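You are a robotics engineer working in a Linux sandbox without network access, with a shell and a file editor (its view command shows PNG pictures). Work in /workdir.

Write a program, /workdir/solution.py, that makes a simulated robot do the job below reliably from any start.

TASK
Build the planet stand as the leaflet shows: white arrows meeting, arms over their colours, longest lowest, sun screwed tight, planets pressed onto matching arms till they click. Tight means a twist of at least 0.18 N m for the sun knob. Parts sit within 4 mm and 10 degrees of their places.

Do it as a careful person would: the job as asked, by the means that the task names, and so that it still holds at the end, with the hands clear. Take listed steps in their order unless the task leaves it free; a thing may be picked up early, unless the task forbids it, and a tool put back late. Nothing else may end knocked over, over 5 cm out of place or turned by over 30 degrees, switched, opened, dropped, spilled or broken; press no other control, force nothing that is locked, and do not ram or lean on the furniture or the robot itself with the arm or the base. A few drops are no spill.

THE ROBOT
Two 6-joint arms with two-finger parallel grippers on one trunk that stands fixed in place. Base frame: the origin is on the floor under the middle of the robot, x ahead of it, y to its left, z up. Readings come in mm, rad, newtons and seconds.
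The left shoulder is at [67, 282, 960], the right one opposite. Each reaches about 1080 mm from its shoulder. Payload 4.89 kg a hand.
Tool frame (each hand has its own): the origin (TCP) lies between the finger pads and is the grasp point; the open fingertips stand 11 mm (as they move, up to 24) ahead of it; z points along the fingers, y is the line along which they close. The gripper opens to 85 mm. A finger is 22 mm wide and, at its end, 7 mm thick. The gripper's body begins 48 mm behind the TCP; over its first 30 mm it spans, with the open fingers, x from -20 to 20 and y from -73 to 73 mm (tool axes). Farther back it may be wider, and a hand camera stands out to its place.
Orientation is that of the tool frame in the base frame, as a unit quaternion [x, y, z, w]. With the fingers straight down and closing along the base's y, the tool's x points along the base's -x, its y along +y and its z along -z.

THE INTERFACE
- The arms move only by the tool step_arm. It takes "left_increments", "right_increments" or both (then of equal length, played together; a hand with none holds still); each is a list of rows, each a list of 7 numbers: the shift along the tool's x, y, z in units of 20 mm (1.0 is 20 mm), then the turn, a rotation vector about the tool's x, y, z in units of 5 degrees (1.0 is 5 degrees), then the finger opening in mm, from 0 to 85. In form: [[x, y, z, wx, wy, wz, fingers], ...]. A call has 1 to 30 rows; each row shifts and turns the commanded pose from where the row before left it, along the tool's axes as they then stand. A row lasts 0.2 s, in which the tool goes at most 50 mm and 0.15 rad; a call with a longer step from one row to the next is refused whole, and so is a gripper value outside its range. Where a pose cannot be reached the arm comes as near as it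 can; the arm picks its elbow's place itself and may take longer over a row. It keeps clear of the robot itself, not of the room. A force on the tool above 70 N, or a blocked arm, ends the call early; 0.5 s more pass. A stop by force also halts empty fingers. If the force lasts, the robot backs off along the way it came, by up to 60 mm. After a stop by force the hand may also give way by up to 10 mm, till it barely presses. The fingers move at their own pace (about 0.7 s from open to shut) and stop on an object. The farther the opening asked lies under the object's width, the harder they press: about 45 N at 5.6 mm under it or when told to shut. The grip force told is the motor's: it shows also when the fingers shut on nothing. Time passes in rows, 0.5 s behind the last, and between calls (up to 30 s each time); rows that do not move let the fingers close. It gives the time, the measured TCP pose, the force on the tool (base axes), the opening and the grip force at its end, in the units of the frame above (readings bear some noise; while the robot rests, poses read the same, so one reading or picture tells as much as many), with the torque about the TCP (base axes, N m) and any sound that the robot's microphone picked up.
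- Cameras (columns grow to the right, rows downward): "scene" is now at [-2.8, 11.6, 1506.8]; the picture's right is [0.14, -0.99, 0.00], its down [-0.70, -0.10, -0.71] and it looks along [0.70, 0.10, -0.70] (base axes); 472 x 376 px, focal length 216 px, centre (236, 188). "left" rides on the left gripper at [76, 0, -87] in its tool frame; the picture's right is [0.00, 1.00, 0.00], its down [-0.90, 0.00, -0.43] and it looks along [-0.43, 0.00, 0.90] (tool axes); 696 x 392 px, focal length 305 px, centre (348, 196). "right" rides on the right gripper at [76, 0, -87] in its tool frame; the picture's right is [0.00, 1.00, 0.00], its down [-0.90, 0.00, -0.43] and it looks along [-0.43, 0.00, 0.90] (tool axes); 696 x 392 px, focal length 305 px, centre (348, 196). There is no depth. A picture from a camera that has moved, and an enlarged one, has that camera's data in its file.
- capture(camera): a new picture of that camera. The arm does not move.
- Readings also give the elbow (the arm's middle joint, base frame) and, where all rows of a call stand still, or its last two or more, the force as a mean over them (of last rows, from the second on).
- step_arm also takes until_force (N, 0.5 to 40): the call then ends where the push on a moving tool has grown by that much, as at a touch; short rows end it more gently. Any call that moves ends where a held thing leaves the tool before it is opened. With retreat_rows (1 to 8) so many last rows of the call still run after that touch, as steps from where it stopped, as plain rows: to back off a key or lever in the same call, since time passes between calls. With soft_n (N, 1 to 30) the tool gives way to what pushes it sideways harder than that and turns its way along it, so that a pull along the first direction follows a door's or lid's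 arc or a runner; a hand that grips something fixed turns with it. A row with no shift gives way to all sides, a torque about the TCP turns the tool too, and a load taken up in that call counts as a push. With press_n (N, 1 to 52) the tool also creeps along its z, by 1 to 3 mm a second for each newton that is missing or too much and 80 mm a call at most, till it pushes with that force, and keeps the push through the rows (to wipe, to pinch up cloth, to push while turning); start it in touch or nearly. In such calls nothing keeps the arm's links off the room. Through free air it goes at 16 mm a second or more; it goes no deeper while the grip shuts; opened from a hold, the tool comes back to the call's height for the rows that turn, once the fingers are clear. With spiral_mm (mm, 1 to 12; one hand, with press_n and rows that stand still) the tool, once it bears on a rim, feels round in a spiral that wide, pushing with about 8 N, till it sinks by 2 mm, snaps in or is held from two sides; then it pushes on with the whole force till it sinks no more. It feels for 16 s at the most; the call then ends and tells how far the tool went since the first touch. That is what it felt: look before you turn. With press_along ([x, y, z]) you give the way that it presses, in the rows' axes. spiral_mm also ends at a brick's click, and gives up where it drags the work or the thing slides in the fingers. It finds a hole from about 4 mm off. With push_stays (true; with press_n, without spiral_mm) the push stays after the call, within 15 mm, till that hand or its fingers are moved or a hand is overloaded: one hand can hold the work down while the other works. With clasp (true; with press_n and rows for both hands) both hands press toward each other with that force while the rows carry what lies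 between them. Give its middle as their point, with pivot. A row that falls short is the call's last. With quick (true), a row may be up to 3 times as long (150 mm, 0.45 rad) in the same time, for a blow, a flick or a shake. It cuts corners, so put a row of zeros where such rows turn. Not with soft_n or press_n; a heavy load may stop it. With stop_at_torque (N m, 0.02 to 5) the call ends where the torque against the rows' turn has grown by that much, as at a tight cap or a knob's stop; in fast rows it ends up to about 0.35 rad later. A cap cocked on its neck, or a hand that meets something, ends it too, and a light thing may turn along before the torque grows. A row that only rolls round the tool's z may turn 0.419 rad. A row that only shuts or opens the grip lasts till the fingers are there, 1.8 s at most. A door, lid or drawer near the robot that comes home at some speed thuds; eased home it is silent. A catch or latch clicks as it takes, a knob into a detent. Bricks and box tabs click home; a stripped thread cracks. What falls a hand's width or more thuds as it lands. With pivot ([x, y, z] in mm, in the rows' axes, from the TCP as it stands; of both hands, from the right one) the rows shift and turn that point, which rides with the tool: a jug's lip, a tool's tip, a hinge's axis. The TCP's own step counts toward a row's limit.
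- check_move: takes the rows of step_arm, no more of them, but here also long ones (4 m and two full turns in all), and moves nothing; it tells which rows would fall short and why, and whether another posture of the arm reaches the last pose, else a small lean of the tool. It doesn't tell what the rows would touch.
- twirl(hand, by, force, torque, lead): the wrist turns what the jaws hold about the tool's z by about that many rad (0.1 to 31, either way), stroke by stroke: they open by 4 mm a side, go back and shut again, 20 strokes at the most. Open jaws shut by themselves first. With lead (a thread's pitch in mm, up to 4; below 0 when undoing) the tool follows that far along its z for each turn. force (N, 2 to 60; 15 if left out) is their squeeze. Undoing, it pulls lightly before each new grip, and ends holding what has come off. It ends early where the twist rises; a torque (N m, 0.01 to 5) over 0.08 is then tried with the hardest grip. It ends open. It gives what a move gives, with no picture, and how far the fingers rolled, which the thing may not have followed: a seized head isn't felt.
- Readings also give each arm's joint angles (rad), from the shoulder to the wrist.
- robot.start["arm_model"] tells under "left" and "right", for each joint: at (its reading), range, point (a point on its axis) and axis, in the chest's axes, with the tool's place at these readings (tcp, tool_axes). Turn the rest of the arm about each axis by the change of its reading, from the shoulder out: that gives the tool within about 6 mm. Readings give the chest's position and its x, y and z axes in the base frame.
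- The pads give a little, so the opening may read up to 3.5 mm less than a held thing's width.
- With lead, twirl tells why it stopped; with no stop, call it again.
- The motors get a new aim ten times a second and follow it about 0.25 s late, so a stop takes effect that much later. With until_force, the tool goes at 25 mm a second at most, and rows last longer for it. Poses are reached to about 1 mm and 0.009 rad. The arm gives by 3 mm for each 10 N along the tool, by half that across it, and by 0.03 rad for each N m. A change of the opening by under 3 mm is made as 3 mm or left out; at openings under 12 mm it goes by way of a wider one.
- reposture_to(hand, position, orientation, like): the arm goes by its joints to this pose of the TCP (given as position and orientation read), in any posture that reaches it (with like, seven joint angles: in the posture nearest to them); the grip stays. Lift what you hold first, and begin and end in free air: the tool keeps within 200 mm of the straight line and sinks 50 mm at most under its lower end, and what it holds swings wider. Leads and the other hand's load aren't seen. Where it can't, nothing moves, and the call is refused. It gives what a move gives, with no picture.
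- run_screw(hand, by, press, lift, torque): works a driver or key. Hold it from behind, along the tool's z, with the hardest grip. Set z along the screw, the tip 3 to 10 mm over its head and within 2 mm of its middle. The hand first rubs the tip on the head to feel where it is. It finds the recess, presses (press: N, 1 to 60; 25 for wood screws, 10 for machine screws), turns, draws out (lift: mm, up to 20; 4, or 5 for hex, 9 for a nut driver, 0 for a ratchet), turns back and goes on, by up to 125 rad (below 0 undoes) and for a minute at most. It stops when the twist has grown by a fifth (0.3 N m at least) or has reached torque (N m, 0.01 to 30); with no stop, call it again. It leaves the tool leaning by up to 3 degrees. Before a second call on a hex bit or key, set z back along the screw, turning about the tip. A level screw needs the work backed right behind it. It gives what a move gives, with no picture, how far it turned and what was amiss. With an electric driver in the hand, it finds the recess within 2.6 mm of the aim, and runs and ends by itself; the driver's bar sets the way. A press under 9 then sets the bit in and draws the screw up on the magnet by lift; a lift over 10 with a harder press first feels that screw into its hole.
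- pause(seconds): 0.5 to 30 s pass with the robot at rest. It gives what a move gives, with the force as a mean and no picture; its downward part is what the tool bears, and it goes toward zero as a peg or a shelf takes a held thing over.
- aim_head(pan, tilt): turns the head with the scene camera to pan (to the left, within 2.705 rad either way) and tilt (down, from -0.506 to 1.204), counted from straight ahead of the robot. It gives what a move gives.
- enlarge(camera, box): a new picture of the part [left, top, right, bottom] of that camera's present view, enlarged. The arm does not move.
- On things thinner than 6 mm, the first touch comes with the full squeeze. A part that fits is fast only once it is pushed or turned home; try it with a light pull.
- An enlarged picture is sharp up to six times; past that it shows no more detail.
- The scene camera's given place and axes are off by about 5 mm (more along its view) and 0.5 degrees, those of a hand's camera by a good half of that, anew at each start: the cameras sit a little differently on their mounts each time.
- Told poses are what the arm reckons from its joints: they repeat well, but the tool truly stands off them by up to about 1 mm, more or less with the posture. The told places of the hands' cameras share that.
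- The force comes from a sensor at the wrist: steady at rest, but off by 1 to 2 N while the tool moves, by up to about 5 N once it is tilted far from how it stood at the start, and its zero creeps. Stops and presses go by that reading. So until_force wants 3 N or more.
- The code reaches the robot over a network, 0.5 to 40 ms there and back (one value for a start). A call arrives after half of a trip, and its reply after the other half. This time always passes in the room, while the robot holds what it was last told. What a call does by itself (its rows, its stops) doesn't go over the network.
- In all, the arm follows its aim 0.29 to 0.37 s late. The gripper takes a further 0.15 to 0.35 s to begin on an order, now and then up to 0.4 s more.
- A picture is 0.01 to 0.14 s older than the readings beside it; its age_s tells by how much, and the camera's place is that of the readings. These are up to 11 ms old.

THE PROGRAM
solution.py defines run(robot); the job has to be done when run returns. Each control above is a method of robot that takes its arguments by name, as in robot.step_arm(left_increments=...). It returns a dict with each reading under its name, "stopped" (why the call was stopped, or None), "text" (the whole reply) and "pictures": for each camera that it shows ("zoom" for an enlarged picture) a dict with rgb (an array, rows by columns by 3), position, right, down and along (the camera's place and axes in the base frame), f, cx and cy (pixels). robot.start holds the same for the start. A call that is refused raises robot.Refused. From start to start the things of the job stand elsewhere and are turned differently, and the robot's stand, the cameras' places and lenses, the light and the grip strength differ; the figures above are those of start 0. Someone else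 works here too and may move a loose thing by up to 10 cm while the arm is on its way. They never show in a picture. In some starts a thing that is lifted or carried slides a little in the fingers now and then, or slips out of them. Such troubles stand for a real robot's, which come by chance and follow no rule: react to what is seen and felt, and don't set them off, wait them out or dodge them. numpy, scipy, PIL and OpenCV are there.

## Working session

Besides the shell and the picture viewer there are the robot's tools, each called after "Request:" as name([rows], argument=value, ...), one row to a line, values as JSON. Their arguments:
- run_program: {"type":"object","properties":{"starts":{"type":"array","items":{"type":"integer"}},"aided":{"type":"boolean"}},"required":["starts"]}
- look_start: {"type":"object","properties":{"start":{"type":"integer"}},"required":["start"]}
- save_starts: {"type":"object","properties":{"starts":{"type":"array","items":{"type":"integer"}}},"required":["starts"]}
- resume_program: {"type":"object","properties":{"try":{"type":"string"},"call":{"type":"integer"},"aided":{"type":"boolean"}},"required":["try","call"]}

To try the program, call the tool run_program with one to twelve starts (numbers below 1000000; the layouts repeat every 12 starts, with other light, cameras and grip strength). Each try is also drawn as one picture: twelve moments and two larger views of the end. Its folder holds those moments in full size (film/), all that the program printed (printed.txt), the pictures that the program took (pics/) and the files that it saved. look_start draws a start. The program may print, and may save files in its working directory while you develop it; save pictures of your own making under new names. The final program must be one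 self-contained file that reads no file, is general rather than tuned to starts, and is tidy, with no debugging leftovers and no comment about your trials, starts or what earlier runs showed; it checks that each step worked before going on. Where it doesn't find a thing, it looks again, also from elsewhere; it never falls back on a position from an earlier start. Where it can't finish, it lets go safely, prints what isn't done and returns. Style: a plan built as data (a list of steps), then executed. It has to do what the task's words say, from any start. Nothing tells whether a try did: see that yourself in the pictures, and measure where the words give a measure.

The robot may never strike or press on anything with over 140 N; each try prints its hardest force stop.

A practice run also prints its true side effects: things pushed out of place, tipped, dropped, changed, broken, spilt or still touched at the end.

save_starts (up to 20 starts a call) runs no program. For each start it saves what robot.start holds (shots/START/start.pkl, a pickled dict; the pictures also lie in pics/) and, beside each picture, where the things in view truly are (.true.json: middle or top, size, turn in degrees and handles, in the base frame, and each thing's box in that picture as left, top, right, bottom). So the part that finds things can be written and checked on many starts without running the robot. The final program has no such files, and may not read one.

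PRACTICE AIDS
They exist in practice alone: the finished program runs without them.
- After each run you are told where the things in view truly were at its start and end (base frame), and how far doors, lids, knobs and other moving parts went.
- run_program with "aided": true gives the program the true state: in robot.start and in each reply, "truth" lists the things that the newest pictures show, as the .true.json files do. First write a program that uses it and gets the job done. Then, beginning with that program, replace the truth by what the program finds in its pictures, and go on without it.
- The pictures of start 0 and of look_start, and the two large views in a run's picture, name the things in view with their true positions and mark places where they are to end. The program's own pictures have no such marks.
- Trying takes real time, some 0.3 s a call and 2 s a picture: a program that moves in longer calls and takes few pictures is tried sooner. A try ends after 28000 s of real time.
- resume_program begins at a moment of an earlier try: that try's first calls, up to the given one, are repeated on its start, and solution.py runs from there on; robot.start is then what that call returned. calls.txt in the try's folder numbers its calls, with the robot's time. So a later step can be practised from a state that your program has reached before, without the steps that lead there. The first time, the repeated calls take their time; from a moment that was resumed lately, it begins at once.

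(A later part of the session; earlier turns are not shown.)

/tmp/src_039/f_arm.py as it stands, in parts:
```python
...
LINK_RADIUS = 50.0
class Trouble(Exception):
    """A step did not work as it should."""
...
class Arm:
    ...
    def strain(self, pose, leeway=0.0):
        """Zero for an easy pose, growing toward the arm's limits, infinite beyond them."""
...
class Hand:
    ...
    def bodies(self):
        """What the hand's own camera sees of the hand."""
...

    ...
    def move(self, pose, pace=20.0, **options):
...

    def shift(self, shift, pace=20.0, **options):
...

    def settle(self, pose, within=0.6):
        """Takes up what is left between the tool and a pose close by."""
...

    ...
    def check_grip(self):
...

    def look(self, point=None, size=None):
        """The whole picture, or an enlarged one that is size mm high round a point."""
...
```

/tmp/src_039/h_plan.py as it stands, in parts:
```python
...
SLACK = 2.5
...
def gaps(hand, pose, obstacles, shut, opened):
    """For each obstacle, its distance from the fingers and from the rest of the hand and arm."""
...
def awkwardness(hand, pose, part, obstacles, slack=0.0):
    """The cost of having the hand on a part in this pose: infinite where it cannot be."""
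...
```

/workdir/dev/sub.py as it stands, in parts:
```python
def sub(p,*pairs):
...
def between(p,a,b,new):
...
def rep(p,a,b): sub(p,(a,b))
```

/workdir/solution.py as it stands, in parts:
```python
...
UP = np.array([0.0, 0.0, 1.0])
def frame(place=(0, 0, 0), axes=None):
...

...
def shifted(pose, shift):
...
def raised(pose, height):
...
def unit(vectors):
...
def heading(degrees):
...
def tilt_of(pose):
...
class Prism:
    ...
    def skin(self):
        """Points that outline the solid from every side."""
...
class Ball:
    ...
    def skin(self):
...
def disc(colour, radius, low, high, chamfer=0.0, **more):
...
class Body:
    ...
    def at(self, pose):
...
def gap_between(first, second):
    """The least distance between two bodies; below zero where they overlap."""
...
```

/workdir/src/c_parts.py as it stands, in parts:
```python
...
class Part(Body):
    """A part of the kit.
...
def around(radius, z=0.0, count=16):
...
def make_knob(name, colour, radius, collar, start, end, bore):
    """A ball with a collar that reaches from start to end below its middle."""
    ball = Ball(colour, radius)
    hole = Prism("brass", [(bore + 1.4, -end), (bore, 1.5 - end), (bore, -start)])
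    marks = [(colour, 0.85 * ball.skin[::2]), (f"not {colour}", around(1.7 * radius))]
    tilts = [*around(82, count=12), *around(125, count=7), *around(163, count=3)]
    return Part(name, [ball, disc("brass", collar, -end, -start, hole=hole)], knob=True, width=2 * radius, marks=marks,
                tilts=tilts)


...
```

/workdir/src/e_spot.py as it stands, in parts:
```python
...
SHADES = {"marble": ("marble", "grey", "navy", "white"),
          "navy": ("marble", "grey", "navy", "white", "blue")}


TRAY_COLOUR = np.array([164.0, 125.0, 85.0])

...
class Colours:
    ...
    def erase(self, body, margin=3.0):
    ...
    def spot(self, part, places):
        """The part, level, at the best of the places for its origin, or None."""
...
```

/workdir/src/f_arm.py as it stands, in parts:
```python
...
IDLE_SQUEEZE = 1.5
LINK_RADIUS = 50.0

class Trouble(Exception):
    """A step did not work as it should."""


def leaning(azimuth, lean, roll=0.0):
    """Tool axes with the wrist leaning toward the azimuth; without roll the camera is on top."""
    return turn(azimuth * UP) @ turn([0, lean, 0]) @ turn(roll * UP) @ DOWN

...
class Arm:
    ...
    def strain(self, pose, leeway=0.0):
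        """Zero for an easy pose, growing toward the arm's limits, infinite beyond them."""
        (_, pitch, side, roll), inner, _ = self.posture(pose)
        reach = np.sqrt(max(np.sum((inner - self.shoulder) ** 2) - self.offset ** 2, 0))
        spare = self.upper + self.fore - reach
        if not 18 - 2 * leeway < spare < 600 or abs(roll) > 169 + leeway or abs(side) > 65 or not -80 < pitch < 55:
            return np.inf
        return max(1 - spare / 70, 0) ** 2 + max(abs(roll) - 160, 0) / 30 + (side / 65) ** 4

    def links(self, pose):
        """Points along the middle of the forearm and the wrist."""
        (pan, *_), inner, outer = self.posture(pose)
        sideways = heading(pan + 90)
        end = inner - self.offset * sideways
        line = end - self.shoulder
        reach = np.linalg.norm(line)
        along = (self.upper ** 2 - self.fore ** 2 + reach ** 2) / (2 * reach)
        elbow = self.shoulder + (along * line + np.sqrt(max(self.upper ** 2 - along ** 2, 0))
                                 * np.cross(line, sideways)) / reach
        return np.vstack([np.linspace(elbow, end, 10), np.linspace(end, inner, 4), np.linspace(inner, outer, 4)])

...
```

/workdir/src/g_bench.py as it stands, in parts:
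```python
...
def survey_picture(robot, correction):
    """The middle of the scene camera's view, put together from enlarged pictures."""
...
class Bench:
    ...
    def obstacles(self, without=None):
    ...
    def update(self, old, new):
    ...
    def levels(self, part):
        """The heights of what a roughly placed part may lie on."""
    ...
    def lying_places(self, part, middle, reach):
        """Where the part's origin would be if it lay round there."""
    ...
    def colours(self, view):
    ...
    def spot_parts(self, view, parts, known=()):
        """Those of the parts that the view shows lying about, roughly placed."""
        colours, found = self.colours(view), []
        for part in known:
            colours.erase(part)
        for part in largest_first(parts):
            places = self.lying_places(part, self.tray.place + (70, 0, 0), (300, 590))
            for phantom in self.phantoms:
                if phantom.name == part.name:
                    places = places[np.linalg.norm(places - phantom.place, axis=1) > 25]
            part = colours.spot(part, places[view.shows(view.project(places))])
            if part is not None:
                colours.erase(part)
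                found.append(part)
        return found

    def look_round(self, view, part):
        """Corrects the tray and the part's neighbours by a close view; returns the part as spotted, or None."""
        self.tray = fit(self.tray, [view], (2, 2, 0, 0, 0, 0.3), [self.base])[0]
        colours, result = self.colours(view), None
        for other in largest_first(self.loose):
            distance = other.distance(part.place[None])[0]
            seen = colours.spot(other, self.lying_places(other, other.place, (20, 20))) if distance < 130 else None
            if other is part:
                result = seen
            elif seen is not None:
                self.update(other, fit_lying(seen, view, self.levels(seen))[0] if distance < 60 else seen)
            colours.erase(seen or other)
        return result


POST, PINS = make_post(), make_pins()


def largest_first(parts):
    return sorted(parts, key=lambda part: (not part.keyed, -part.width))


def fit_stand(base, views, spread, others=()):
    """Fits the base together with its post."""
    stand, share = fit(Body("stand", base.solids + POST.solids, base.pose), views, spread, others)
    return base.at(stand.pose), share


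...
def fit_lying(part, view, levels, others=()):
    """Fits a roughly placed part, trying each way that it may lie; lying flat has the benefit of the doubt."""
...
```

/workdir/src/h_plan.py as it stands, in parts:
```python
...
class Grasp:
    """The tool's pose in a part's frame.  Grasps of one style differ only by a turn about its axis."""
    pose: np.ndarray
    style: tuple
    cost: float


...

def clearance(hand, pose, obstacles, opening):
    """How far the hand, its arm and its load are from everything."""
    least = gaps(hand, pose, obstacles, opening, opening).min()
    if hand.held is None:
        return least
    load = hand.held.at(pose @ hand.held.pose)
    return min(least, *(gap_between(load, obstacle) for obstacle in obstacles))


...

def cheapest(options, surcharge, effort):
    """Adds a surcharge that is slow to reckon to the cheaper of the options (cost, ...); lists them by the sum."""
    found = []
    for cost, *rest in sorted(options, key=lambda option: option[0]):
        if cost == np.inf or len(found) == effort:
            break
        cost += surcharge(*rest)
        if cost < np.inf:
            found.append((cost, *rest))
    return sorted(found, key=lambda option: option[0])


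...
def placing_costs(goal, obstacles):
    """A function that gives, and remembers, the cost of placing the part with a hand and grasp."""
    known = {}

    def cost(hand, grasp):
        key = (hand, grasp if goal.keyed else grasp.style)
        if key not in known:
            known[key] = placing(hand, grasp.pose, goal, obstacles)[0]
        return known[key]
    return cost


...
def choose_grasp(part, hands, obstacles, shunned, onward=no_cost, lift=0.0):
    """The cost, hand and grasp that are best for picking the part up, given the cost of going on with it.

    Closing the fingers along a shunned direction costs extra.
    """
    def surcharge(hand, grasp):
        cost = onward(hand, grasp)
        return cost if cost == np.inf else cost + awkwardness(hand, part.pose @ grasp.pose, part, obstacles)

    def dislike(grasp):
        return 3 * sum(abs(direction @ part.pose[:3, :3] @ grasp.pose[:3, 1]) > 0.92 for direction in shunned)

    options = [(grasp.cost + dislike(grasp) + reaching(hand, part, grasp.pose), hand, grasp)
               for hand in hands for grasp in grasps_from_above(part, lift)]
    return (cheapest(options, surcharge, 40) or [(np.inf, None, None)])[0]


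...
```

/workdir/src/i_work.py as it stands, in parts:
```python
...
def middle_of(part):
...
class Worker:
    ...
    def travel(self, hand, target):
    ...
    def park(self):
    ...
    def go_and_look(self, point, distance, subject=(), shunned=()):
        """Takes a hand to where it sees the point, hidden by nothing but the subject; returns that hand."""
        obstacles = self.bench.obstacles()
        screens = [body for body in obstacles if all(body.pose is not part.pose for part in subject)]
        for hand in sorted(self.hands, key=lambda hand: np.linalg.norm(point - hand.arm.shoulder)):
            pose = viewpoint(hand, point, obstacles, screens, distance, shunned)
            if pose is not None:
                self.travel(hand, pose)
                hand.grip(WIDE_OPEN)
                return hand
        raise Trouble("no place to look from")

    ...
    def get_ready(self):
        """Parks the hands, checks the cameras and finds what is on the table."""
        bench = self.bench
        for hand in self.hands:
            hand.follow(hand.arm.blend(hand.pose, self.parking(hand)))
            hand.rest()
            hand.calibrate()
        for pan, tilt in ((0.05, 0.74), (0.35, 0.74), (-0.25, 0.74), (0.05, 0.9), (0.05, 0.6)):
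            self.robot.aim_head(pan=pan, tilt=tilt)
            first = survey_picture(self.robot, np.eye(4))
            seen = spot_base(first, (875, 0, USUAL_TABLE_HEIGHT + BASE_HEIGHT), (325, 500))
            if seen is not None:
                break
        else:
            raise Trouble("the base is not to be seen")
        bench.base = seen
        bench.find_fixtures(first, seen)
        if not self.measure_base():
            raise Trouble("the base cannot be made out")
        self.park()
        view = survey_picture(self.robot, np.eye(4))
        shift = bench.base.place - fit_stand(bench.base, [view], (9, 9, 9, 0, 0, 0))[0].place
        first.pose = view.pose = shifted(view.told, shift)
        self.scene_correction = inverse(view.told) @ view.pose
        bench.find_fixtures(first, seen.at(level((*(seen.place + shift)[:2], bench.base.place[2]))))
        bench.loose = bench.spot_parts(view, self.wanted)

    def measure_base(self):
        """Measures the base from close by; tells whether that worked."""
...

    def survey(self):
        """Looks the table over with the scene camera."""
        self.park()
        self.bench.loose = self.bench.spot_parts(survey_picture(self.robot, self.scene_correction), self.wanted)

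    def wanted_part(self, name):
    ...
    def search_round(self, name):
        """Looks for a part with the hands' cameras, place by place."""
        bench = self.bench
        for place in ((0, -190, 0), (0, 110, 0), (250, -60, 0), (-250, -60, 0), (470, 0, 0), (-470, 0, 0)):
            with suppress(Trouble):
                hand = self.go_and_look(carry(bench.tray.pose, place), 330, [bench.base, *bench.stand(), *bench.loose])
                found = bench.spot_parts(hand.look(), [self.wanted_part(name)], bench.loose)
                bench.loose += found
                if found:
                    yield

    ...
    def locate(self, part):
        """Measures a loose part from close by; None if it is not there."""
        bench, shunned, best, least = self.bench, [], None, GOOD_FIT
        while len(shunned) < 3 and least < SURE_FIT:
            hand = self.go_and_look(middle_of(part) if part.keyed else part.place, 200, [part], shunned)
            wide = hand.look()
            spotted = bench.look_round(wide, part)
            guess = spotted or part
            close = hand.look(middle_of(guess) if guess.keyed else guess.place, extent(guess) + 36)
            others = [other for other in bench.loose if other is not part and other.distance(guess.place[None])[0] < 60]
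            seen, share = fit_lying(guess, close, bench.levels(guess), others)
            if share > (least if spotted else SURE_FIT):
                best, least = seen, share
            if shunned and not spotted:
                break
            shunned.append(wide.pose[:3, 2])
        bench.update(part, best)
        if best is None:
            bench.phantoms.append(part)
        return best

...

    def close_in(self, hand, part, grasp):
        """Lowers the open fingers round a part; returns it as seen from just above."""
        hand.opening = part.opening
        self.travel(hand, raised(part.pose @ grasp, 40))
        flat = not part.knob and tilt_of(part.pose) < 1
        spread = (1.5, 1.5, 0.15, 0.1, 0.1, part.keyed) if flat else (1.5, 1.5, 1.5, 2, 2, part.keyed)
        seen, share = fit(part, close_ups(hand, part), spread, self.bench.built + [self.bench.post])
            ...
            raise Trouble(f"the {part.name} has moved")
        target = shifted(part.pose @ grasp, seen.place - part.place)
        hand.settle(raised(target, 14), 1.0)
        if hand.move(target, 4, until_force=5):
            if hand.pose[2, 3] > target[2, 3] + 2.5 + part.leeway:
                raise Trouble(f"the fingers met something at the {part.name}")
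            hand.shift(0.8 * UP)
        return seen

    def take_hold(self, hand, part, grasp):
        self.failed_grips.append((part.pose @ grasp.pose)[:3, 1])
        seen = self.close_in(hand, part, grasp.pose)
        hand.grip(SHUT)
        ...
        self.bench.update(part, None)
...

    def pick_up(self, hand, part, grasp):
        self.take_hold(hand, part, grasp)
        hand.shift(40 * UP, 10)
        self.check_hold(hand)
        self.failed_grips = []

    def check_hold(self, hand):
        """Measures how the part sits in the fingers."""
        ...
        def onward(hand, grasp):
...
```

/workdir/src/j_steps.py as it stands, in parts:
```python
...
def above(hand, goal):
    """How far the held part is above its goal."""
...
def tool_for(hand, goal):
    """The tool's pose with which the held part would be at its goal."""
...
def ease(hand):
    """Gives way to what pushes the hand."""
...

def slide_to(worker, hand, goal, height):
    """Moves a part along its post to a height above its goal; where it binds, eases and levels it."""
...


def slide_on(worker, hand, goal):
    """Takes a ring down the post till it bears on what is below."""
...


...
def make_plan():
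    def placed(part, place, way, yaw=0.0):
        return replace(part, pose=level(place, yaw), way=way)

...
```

```bash
cd /workdir && grep -E "measure_base base|==== step 1[1-3]|^##|   stroke |line_up" runs/039_start70/log.txt | grep -v "travel<" | cut -c1-130 | sed -n '/step 11/,/step 13/p' | head -60; for s in 60 61 62 63 65 66 67 69; do grep -E "   stroke [0-9][0-9] " runs/039_start$s/log.txt | awk '{printf "%s/%s ",$2,$6}'; echo; done
```

```text
==== step 11 sun call 425 time 651.6
## [439] sun: the sun is no longer in the fingers
   fit163 measure_base base q=0.79 at [912.07 -14.61 771.94] d [-0.27 -0.28  0.76] rot [0.   0.   1.01] tilt 0.0 yaw 90.0
   fit171 line_up post q=0.59 at [912.05 -16.   773.86] d [-0.02 -1.4   1.89] rot [ 0.  0. -0.] tilt 0.0 yaw 90.0
476 738s l settle<line_up n=1  902.8 -13.9 935.1 F -1.1 1.2 1.1 T -0.01 0.16 -0.15 w 38.5 21.8  
477 739s l settle<line_up n=1  902.9 -12.8 935.8 F -1.1 0.9 1.1 T 0.0 0.15 -0.13 w 38.5 21.4  
478 740s l settle<line_up n=1  903.1 -13.9 936.4 F -1.7 0.7 1.0 T 0.02 0.12 -0.06 w 38.5 22.0  
   stroke 120 sq 4 twist -0.03
   stroke 120 sq 4 twist 0.01
   stroke 120 sq 4 twist 0.03
   stroke 120 sq 4 twist -0.02
   stroke 120 sq 4 twist -0.05
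   stroke 120 sq 4 twist -0.01
   stroke 120 sq 4 twist 0.03
   stroke 120 sq 4 twist -0.02
   stroke 120 sq 4 twist 0.03
   stroke 120 sq 4 twist 0.02
   stroke 120 sq 4 twist 0.04
   stroke 120 sq 4 twist 0.05
   stroke 120 sq 4 twist 0.01
   stroke 120 sq 4 twist 0.02
   stroke 120 sq 4 twist 0.06
   stroke 120 sq 4 twist 0.08
   stroke 120 sq 4 twist 0.04
   stroke 120 sq 4 twist 0.05
   stroke 120 sq 4 twist 0.27
   stroke 30 sq 4 twist 0.14
   stroke 14 sq 6 twist 0.23
   stroke 22 sq 8 twist 0.22
   stroke 30 sq 10 twist 0.45
   stroke 14 sq 12 twist 0.56
==== step 12 orange planet call 647 time 1148.8
## [677] orange planet: the orange planet is no longer in the fingers
   fit183 measure_base base q=0.80 at [912.65 -15.73 771.23] d [-0.26  0.12  0.51] rot [-0.   -0.   -0.12] tilt 0.0 yaw 89.9
## [710] orange planet: the orange planet is no longer in the fingers
   fit191 measure_base base q=0.87 at [911.97 -13.68 771.43] d [-0.24 -0.25  0.66] rot [ 0.   -0.    1.15] tilt 0.0 yaw 90.1
## [750] orange planet: the orange planet is not to be found
   fit195 measure_base base q=0.72 at [912.52 -14.27 771.9 ] d [-0.13  0.12  0.49] rot [ 0. -0. -1.] tilt 0.0 yaw 90.0
## [790] orange planet: the orange planet is not to be found
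   fit199 measure_base base q=0.78 at [912.44 -14.59 772.18] d [-0.36 -0.2   0.59] rot [ 0.   -0.    0.83] tilt 0.0 yaw 89.8
## [832] orange planet: the orange planet is not to be found
   fit203 measure_base base q=0.72 at [912.57 -14.08 771.66] d [-0.14  0.08  0.46] rot [ 0.   -0.   -0.98] tilt 0.0 yaw 90.0
## [873] orange planet: the orange planet is not to be found
   fit207 measure_base base q=0.71 at [912.45 -14.44 771.62] d [-0.07 -0.02  0.23] rot [-0.   -0.    0.98] tilt 0.0 yaw 90.0
## [913] orange planet: the orange planet is not to be found
   fit211 measure_base base q=0.72 at [912.65 -14.66 771.64] d [-0.11  0.06  0.34] rot [-0.  -0.  -0.1] tilt 0.0 yaw 89.9
## [954] orange planet: the orange planet is not to be found
   fit215 measure_base base q=0.76 at [912.43 -14.78 771.83] d [-0.34 -0.46  0.73] rot [ 0.   -0.    0.85] tilt 0.0 yaw 89.8
## [993] orange planet: the orange planet is not to be found
   fit219 measure_base base q=0.72 at [912.66 -14.52 771.85] d [-0.18  0.09  0.54] rot [-0.   -0.    0.95] tilt 0.0 yaw 90.0
## [1030] orange planet: the orange planet is not to be found
==== step 13 green planet call 1032 time 1808.8
30/0.14 14/0.17 22/0.21 30/0.17 14/0.50 22/0.41 
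30/0.25 14/0.28 22/0.28 
30/0.05 30/0.43 14/0.52 
30/0.42 14/0.39 
30/0.23 14/0.24 22/0.19 30/0.92 14/1.00 
30/0.23 14/0.14 22/0.17 30/0.70 14/0.91 
30/0.40 14/0.49 
30/0.02 30/0.18 14/0.44 22/0.68 
```

```bash
cd /workdir && sed -n '/==== step 13/,/^## \[1129/p' runs/039_start70/log.txt | cut -c1-175 | grep -v "inspect\|tray q\|settle<travel" | tail -52
```

```text
1063 1872s l rest<grip<get_clear<recover n=1  873.0 114.6 865.6 F -0.3 0.6 -1.0 T -0.17 -0.08 -0.06 w 9.9 0.0  
1064 1875s l shift<get_clear n=3 {'until_force': 12} 872.9 114.5 915.2 F -0.5 0.8 -1.1 T -0.21 -0.12 -0.05 w 9.9 0.1  
1065 1880s l travel<park<travel n=20  400.0 409.0 1088.8 F -0.3 0.2 -1.6 T -0.04 -0.06 0.01 w 9.9 0.0  
1066 1885s r travel<go_and_look<measure_base n=20  850.0 -39.9 966.7 F -1.1 -0.6 -0.7 T 0.11 -0.21 0.07 w 84.7 0.1  
   fit230 spot_base marble q=0.75 at [912.7  -14.31 771.43] d [-7.96  2.21 -0.54] rot [ 0. -0. -0.] tilt 0.0 yaw -0.0
   fit231 measure_base base q=0.72 at [912.47 -14.4  771.97] d [-0.23 -0.09  0.54] rot [0. 0. 1.] tilt 0.0 yaw 90.0
1070 1891s r travel<park<travel n=20  400.9 -411.8 1085.0 F -0.8 -1.2 -0.6 T 0.22 -0.15 0.04 w 84.7 0.0  
1075 1905s l travel<park<survey n=22  400.2 409.2 1087.8 F -0.1 0.0 -1.7 T -0.02 -0.02 0.0 w 85.1 0.0  
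   spotted 4 of 5 missing ['orange planet']
1082 1912s l travel<go_and_look<locate n=21  876.3 94.8 850.6 F -0.6 0.2 -1.5 T -0.03 -0.15 -0.01 w 85.1 0.0  
   fit235 locate green planet q=0.80 at [898.95  95.74 763.31] d [-1.01  2.38  1.34] rot [-41.61  68.18   1.73] tilt 79.9 yaw -40.8
   grasp green planet inf None None 0.9s
   grasp green planet inf None None 2.2s
   grasp green planet inf None None 5.4s
   grasp green planet inf None None 1.6s
   grasp green planet 6.96 left (60, 15) 4.7s
1086 1938s l travel<close_in<take_hold n=28  896.4 108.2 815.8 F 3.6 0.4 1.8 T -0.25 -0.18 -0.21 w 52.8 1.5  
   fit236 close_in green planet q=1.00 at [898.49  96.36 763.06] d [-0.45  0.62 -0.25] rot [ 0. -0. -0.] tilt 0.0 yaw -0.0
1089 1940s l settle<close_in n=2  893.2 108.9 785.3 F 0.3 1.1 -1.0 T -0.21 -0.04 -0.15 w 52.4 0.1  
1090 1941s l settle<close_in n=1  895.0 110.3 787.1 F 0.1 1.2 -1.3 T -0.26 -0.09 -0.13 w 52.4 0.0  
1091 1942s l close_in<take_hold n=4 {'until_force': 5} 895.0 109.3 775.1 F 0.2 0.9 2.2 T -0.3 -0.15 -0.21 w 51.9 0.0  
1092 1944s l rest<grip<take_hold<pick_up n=1  895.6 110.4 774.7 F 2.0 3.4 2.3 T -0.32 -0.11 -0.12 w 35.6 21.6  
1093 1947s l shift<pick_up n=5  895.7 109.1 813.0 F 0.6 0.6 -13.6 T -0.16 0.16 -0.2 w 35.6 21.8  
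   fit237 check_hold green planet q=0.76 at [902.67  95.6  800.6 ] d [ 3.6   0.23 -0.52] rot [0. 0. 0.] tilt 0.7 yaw -0.0
   TEST DROP at row 14
1095 1951s l travel<set_down<lay_aside n=24  894.3 110.5 845.5 F -0.1 4.8 -11.1 T -0.16 0.03 -0.17 w 0.0 16.8 stopped in row 3 (left hand): the held thing left the tool 
1096 1952s l rest<check_grip<travel<set_down n=3  894.4 110.5 845.3 F 0.2 4.9 -11.1 T -0.17 0.05 -0.18 w 0.0 16.6  
## [1096] green planet: the green planet is no longer in the fingers
1097 1953s l rest<get_clear<recover n=3  894.4 110.5 845.3 F 0.2 4.5 -11.1 T -0.13 0.03 -0.17 w 0.0 16.4  
1098 1955s l rest<grip<get_clear<recover n=1  894.2 110.1 843.2 F -0.2 3.5 -11.3 T -0.09 0.09 -0.11 w 10.3 0.6  
1099 1958s l shift<get_clear n=3 {'until_force': 12} 894.1 110.1 897.2 F 0.9 1.0 -1.5 T -0.27 -0.03 -0.23 w 9.9 0.1  
1100 1964s l travel<park<travel n=24  399.5 410.1 1087.9 F -0.2 0.1 -1.8 T -0.04 -0.03 0.0 w 9.9 0.1  
1101 1968s r travel<go_and_look<measure_base n=20  850.0 -39.3 967.4 F -0.3 -0.5 -0.6 T 0.11 -0.1 0.07 w 84.7 0.0  
   fit238 spot_base marble q=0.80 at [918.2  -20.35 771.08] d [ 1.73 -7.95 -0.89] rot [ 0. -0. -0.] tilt 0.0 yaw -0.0
   fit239 measure_base base q=0.75 at [917.81 -20.56 771.93] d [-0.39 -0.22  0.85] rot [-0.   -0.    1.02] tilt 0.0 yaw 87.0
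1105 1974s r travel<park<travel n=20  399.3 -408.8 1087.7 F -0.2 -1.6 -1.8 T 0.26 -0.07 0.05 w 84.7 0.1  
1110 1989s l travel<park<survey n=22  399.9 408.3 1086.9 F -0.4 0.3 -1.4 T -0.06 -0.05 -0.02 w 85.1 0.1  
   spotted 4 of 5 missing ['orange planet']
1117 1995s l travel<go_and_look<locate n=20  886.4 163.4 851.1 F 0.1 0.4 -2.3 T -0.09 -0.01 0.01 w 85.1 0.0  
   fit243 locate green planet q=0.90 at [891.6  153.04 761.04] d [ 0.08  0.92 -0.93] rot [32.8  66.06  4.02] tilt 73.7 yaw 38.9
   grasp green planet 4.83 left (70, 180) 0.6s
1121 1999s l travel<close_in<take_hold n=2  892.3 153.1 817.2 F -0.4 0.6 -1.6 T -0.1 -0.05 0.01 w 38.5 0.1  
   fit244 close_in green planet q=0.82 at [890.6  153.66 762.74] d [-1.    0.62  1.7 ] rot [-0.87 -1.87  0.1 ] tilt 71.7 yaw 36.2
1123 2000s l settle<close_in n=2  891.8 153.3 792.0 F 0.0 0.2 -1.9 T -0.07 0.01 0.0 w 38.5 0.0  
1124 2002s l close_in<take_hold n=4 {'until_force': 5} 891.9 153.1 778.2 F -0.3 0.2 -1.4 T -0.04 -0.04 -0.01 w 38.5 0.0  
1125 2003s l rest<grip<take_hold<pick_up n=1  891.9 153.2 778.0 F -0.1 0.4 -1.7 T -0.07 -0.01 -0.01 w 26.8 22.0  
1126 2005s l shift<pick_up n=5  891.9 153.2 818.7 F -0.1 0.4 -2.7 T -0.08 -0.02 -0.01 w 26.8 21.6  
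   fit245 check_hold green planet q=0.83 at [891.49 153.12 802.12] d [ 1.01 -0.27 -1.33] rot [1.01 2.29 0.05] tilt 74.2 yaw 39.6
   TEST DROP at row 13
1128 2011s l travel<line_up n=23  942.8 35.2 929.9 F 0.5 2.0 -0.7 T -0.22 -0.06 -0.3 w 0.0 11.7 test drop 
1129 2012s l rest<check_grip<travel<line_up n=3  942.8 35.2 929.8 F 0.3 1.8 -0.8 T -0.22 -0.08 -0.26 w 0.0 12.1  
## [1129] green planet: the green planet is no longer in the fingers
```

```bash
cd /workdir && cat > /tmp/p.py <<'EOF'
import sys; sys.path.insert(0,'dev')
from sub import *
rep('src/e_spot.py','''"blue")}


TRAY''','''"blue")}
TRAY''')
# links
rep('src/f_arm.py','LINK_RADIUS = 50.0','LINK_RADIUS, WRIST_RADIUS = 50.0, 65.0')
rep('src/f_arm.py','''        """Points along the middle of the forearm and the wrist."""''','''        """Points that lie a link's radius inside the forearm and the wrist."""''')
rep('src/f_arm.py','''        return np.vstack([np.linspace(elbow, end, 10), np.linspace(end, inner, 4), np.linspace(inner, outer, 4)])''',
'''        joint = end + (WRIST_RADIUS - LINK_RADIUS) * np.array([UP, -UP, heading(pan)])
        return np.vstack([np.linspace(elbow, end, 10), joint, np.linspace(end, inner, 4), np.linspace(inner, outer, 4)])''')
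rep('src/f_arm.py','''        if not 18 - 2 * leeway < spare < 600 or abs(roll) > 169 + leeway or abs(side) > 65 or not -80 < pitch < 55:
''','''        if max(9 - spare / 2, spare - 600, abs(roll) - 169, abs(side) - 65, pitch - 55, -80 - pitch) > leeway:
''')
# route
rep('src/h_plan.py','''    known = {}

    def free(pose, margin):
        if pose.tobytes() not in known:
            known[pose.tobytes()] = clearance(hand, pose, obstacles, opening) if hand.arm.strain(pose, 4) < np.inf else -99
''','''    leeway = next((leeway for leeway in (4, 8, 14) if hand.arm.strain(hand.pose, leeway - 1) < np.inf), 25)
    known = {}

    def free(pose, margin):
        if pose.tobytes() not in known:
            reached = hand.arm.strain(pose, leeway) < np.inf
            known[pose.tobytes()] = clearance(hand, pose, obstacles, opening) if reached else -np.inf
''')
# way out
rep('src/h_plan.py','''def cheapest(''','''def way_out(hand, pose, part, obstacles):
    """The way that the hand leaves with a part: up, or backward from under the stand's arms; None if there is none."""
    overhead = [body for body in obstacles
                if body.place[2] > part.place[2] + 8 and body.distance(part.place[None])[0] < 150]

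    def passes(shift, body):
        return gap_between(part.at(shifted(part.pose, shift)), body) > 1 \\
            and gaps(hand, shifted(pose, shift), [body], part.width, part.opening).min() > 1

    backward = -pose[:3, 2]
    return next((way for way in unit(np.array([UP, UP + backward, backward, backward * (1, 1, 0.3)]))
                 if all(passes(distance * way, body) for distance in (20, 40, 10, 30) for body in overhead)), None)


def cheapest(''')
rep('src/h_plan.py','''        cost = onward(hand, grasp)
        return cost if cost == np.inf else cost + awkwardness(hand, part.pose @ grasp.pose, part, obstacles)

    def dislike''','''        cost = onward(hand, grasp)
        return cost if cost == np.inf else cost + awkwardness(hand, part.pose @ grasp.pose, part, obstacles)

    def dislike''')
rep('src/h_plan.py','''    return (cheapest(options, surcharge, 40) or [(np.inf, None, None)])[0]
''','''    for cost, hand, grasp in cheapest(options, surcharge, 40):
        way = way_out(hand, part.pose @ grasp.pose, part, obstacles)
        if way is not None:
            return cost, hand, replace(grasp, way=tuple(way))
    return np.inf, None, None
''')
rep('src/h_plan.py','''    """The tool's pose in a part's frame.  Grasps of one style differ only by a turn about its axis."""
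    pose: np.ndarray
    style: tuple
    cost: float
''','''    """The tool's pose in a part's frame, and the way out in the robot's.

    Grasps of one style differ only by a turn about the part's axis.
    """
    pose: np.ndarray
    style: tuple
    cost: float
    way: tuple = (0.0, 0.0, 1.0)
''')
sub('src/i_work.py',
('''    def close_in(self, hand, part, grasp):
        """Lowers the open fingers round a part; returns it as seen from just above."""
        hand.opening = part.opening
        self.travel(hand, raised(part.pose @ grasp, 40))
''','''    def close_in(self, hand, part, grasp, way=UP):
        """Brings the open fingers round a part against the way out; returns the part as seen from just before."""
        hand.opening = part.opening
        self.travel(hand, shifted(part.pose @ grasp, 40 * way))
'''),
('''        hand.settle(raised(target, 14), 1.0)
        if hand.move(target, 4, until_force=5):
            if hand.pose[2, 3] > target[2, 3] + 2.5 + part.leeway:
                raise Trouble(f"the fingers met something at the {part.name}")
            hand.shift(0.8 * UP)
''','''        hand.settle(shifted(target, 14 * way), 1.0)
        if hand.move(target, 4, until_force=5):
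            if (hand.pose - target)[:3, 3] @ way > 2.5 + part.leeway:
                hand.shift(20 * way)
                raise Trouble(f"the fingers met something at the {part.name}")
            hand.shift(0.8 * way)
'''),
('self.close_in(hand, part, grasp.pose)','self.close_in(hand, part, grasp.pose, grasp.way)'),
('''        self.take_hold(hand, part, grasp)
        hand.shift(40 * UP, 10)
''','''        self.take_hold(hand, part, grasp)
        hand.shift(40 * grasp.way, 10)
'''),
('''        self.bench.loose = self.bench.spot_parts(survey_picture(self.robot, self.scene_correction), self.wanted)
''','''        view = survey_picture(self.robot, self.scene_correction)
        view.blockers = [body for hand in self.hands for body in hand.bodies()]
        self.bench.loose = self.bench.spot_parts(view, self.wanted)
'''),
('''        bench.loose = bench.spot_parts(view, self.wanted)

''','''        self.survey(view)

'''),
('''    def survey(self):
        """Looks the table over with the scene camera."""
        self.park()
        view = survey_picture(self.robot, self.scene_correction)
''','''    def survey(self, view=None):
        """Looks the table over with the scene camera."""
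        self.park()
        view = view or survey_picture(self.robot, self.scene_correction)
'''),
('''        bench = self.bench
        for place in ((0, -190''','''        bench, part = self.bench, self.wanted_part(name)
        for place in ((0, -190'''),
('''                found = bench.spot_parts(hand.look(), [self.wanted_part(name)], bench.loose)
''','''                larger = [other for other in bench.loose if size_rank(other) <= size_rank(part)]
                found = bench.spot_parts(hand.look(), [part], larger)
'''),
('''        raise Trouble("no place to look from")''','''        raise NoViewpoint("no place to look from")'''),
('''            hand = self.go_and_look(middle_of(part) if part.keyed else part.place, 200, [part], shunned)
            wide = hand.look()
''','''            try:
                hand = self.go_and_look(middle_of(part) if part.keyed else part.place, 200, [part], shunned)
            except NoViewpoint:
                break
            wide = hand.look()
'''))
rep('src/h_plan.py','way: tuple = (0.0, 0.0, 1.0)','way: np.ndarray = None')
rep('src/h_plan.py','way=tuple(way))','way=way)')
rep('src/f_arm.py','''    """A step did not work as it should."""
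''','''    """A step did not work as it should."""


class NoViewpoint(Trouble):
    """No hand can get to see a place."""
''')
between('src/g_bench.py','def largest_first','def fit_stand','''def size_rank(part):
    """Sorts large parts first, since small ones can be mistaken for bits of them."""
    return not part.keyed, -part.width


''')
sub('src/g_bench.py',('largest_first(parts)','sorted(parts, key=size_rank)'))
between('src/g_bench.py','        colours, result = self.colours(view), None','POST, PINS','''        colours, result = self.colours(view), None
        for other in sorted(self.loose, key=size_rank):
            distance = other.distance(part.place[None])[0]
            seen = colours.spot(other, self.lying_places(other, other.place, (20, 20))) if distance < 130 else None
            if other is part:
                result = seen
            elif seen is not None:
                self.update(other, fit_lying(seen, view, self.levels(seen))[0] if distance < 60 else seen)
            if other is not part or seen is not None:
                colours.erase(seen or other)
        return result or colours.spot(part, self.lying_places(part, part.place, (110, 110)))


''')
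rep('src/c_parts.py','''    tilts = [*around(82, count=12), *around(125, count=7), *around(163, count=3)]
    return Part(name, [ball, disc("brass", collar, -end, -start, hole=hole)], knob=True, width=2 * radius, marks=marks,
                tilts=tilts)
''','''    rough_marks = [(colour, 0.45 * ball.skin[::2]), marks[1]] if colour != "brass" else ()
    tilts = [*around(82, count=12), *around(125, count=7), *around(163, count=3)]
    return Part(name, [ball, disc("brass", collar, -end, -start, hole=hole)], knob=True, width=2 * radius, marks=marks,
                rough_marks=rough_marks, tilts=tilts)
''')
between('src/j_steps.py','def slide_to','def slide_on','''def levelled(hand, goal):
    """The tool's pose that sets a tipped part straight, a little toward its raised side, which is where it is caught."""
    load = hand.load
    aside = -unit(load.pose[:3, 2] * (1, 1, 0)) * min(tilt_of(load.pose) / 6, 0.8)
    return tool_for(hand, goal.at(frame(load.place + aside, goal.pose[:3, :3])))


def slide_to(worker, hand, goal, height):
    """Moves a part along its post to a height above its goal; where it binds, eases and levels it."""
    way = np.sign(height - above(hand, goal) + 1e-6) if height else -1
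    for _ in range(8):
        hand.shift((height - above(hand, goal) + 3 * way) * UP, 5, until_force=6)
        hand.check_grip()
        if way * (height - above(hand, goal)) < 3 + SLACK:
            return
        ease(hand)
        worker.check_hold(hand)
        pose = levelled(hand, goal)
        if arm_fits(hand, raised(pose, min(height - above(hand, goal), 0)), worker.bench.obstacles()):
            hand.move(pose)
        elif way < 0:
            break
    raise Trouble(f"the {goal.name} binds")


''')
rep('src/h_plan.py','''def clearance(''','''def arm_fits(hand, pose, obstacles):
    """Whether the arm reaches the pose with its links clear of everything."""
    links = hand.arm.links(pose)
    return hand.arm.strain(pose, 2 * SLACK) < np.inf \\
        and min(body.distance(links).min() for body in obstacles) > LINK_RADIUS


def clearance(''')
EOF
python3 /tmp/p.py && python3 dev/build.py && python3 -c "import ast;ast.parse(open('solution.py').read())"
```

```text
2229 lines
```

```bash
cd /workdir && ls && wc -l src/*.py && ls runs | tail -20
```

```text
dev
mont.py
pics
runs
shots
solution.py
src
start0
v
  102 src/a_geometry.py
  161 src/b_shapes.py
  147 src/c_parts.py
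  157 src/d_fit.py
   92 src/e_spot.py
  239 src/f_arm.py
  193 src/g_bench.py
  360 src/h_plan.py
  340 src/i_work.py
  302 src/j_steps.py
 2093 total
031_start48
032_start52
033_start48
034_start51
035_start50
036_start55
037_start56
038_start58
039_start60
039_start61
039_start62
039_start63
039_start64
039_start65
039_start66
039_start67
039_start68
039_start69
039_start70
039_start71
```

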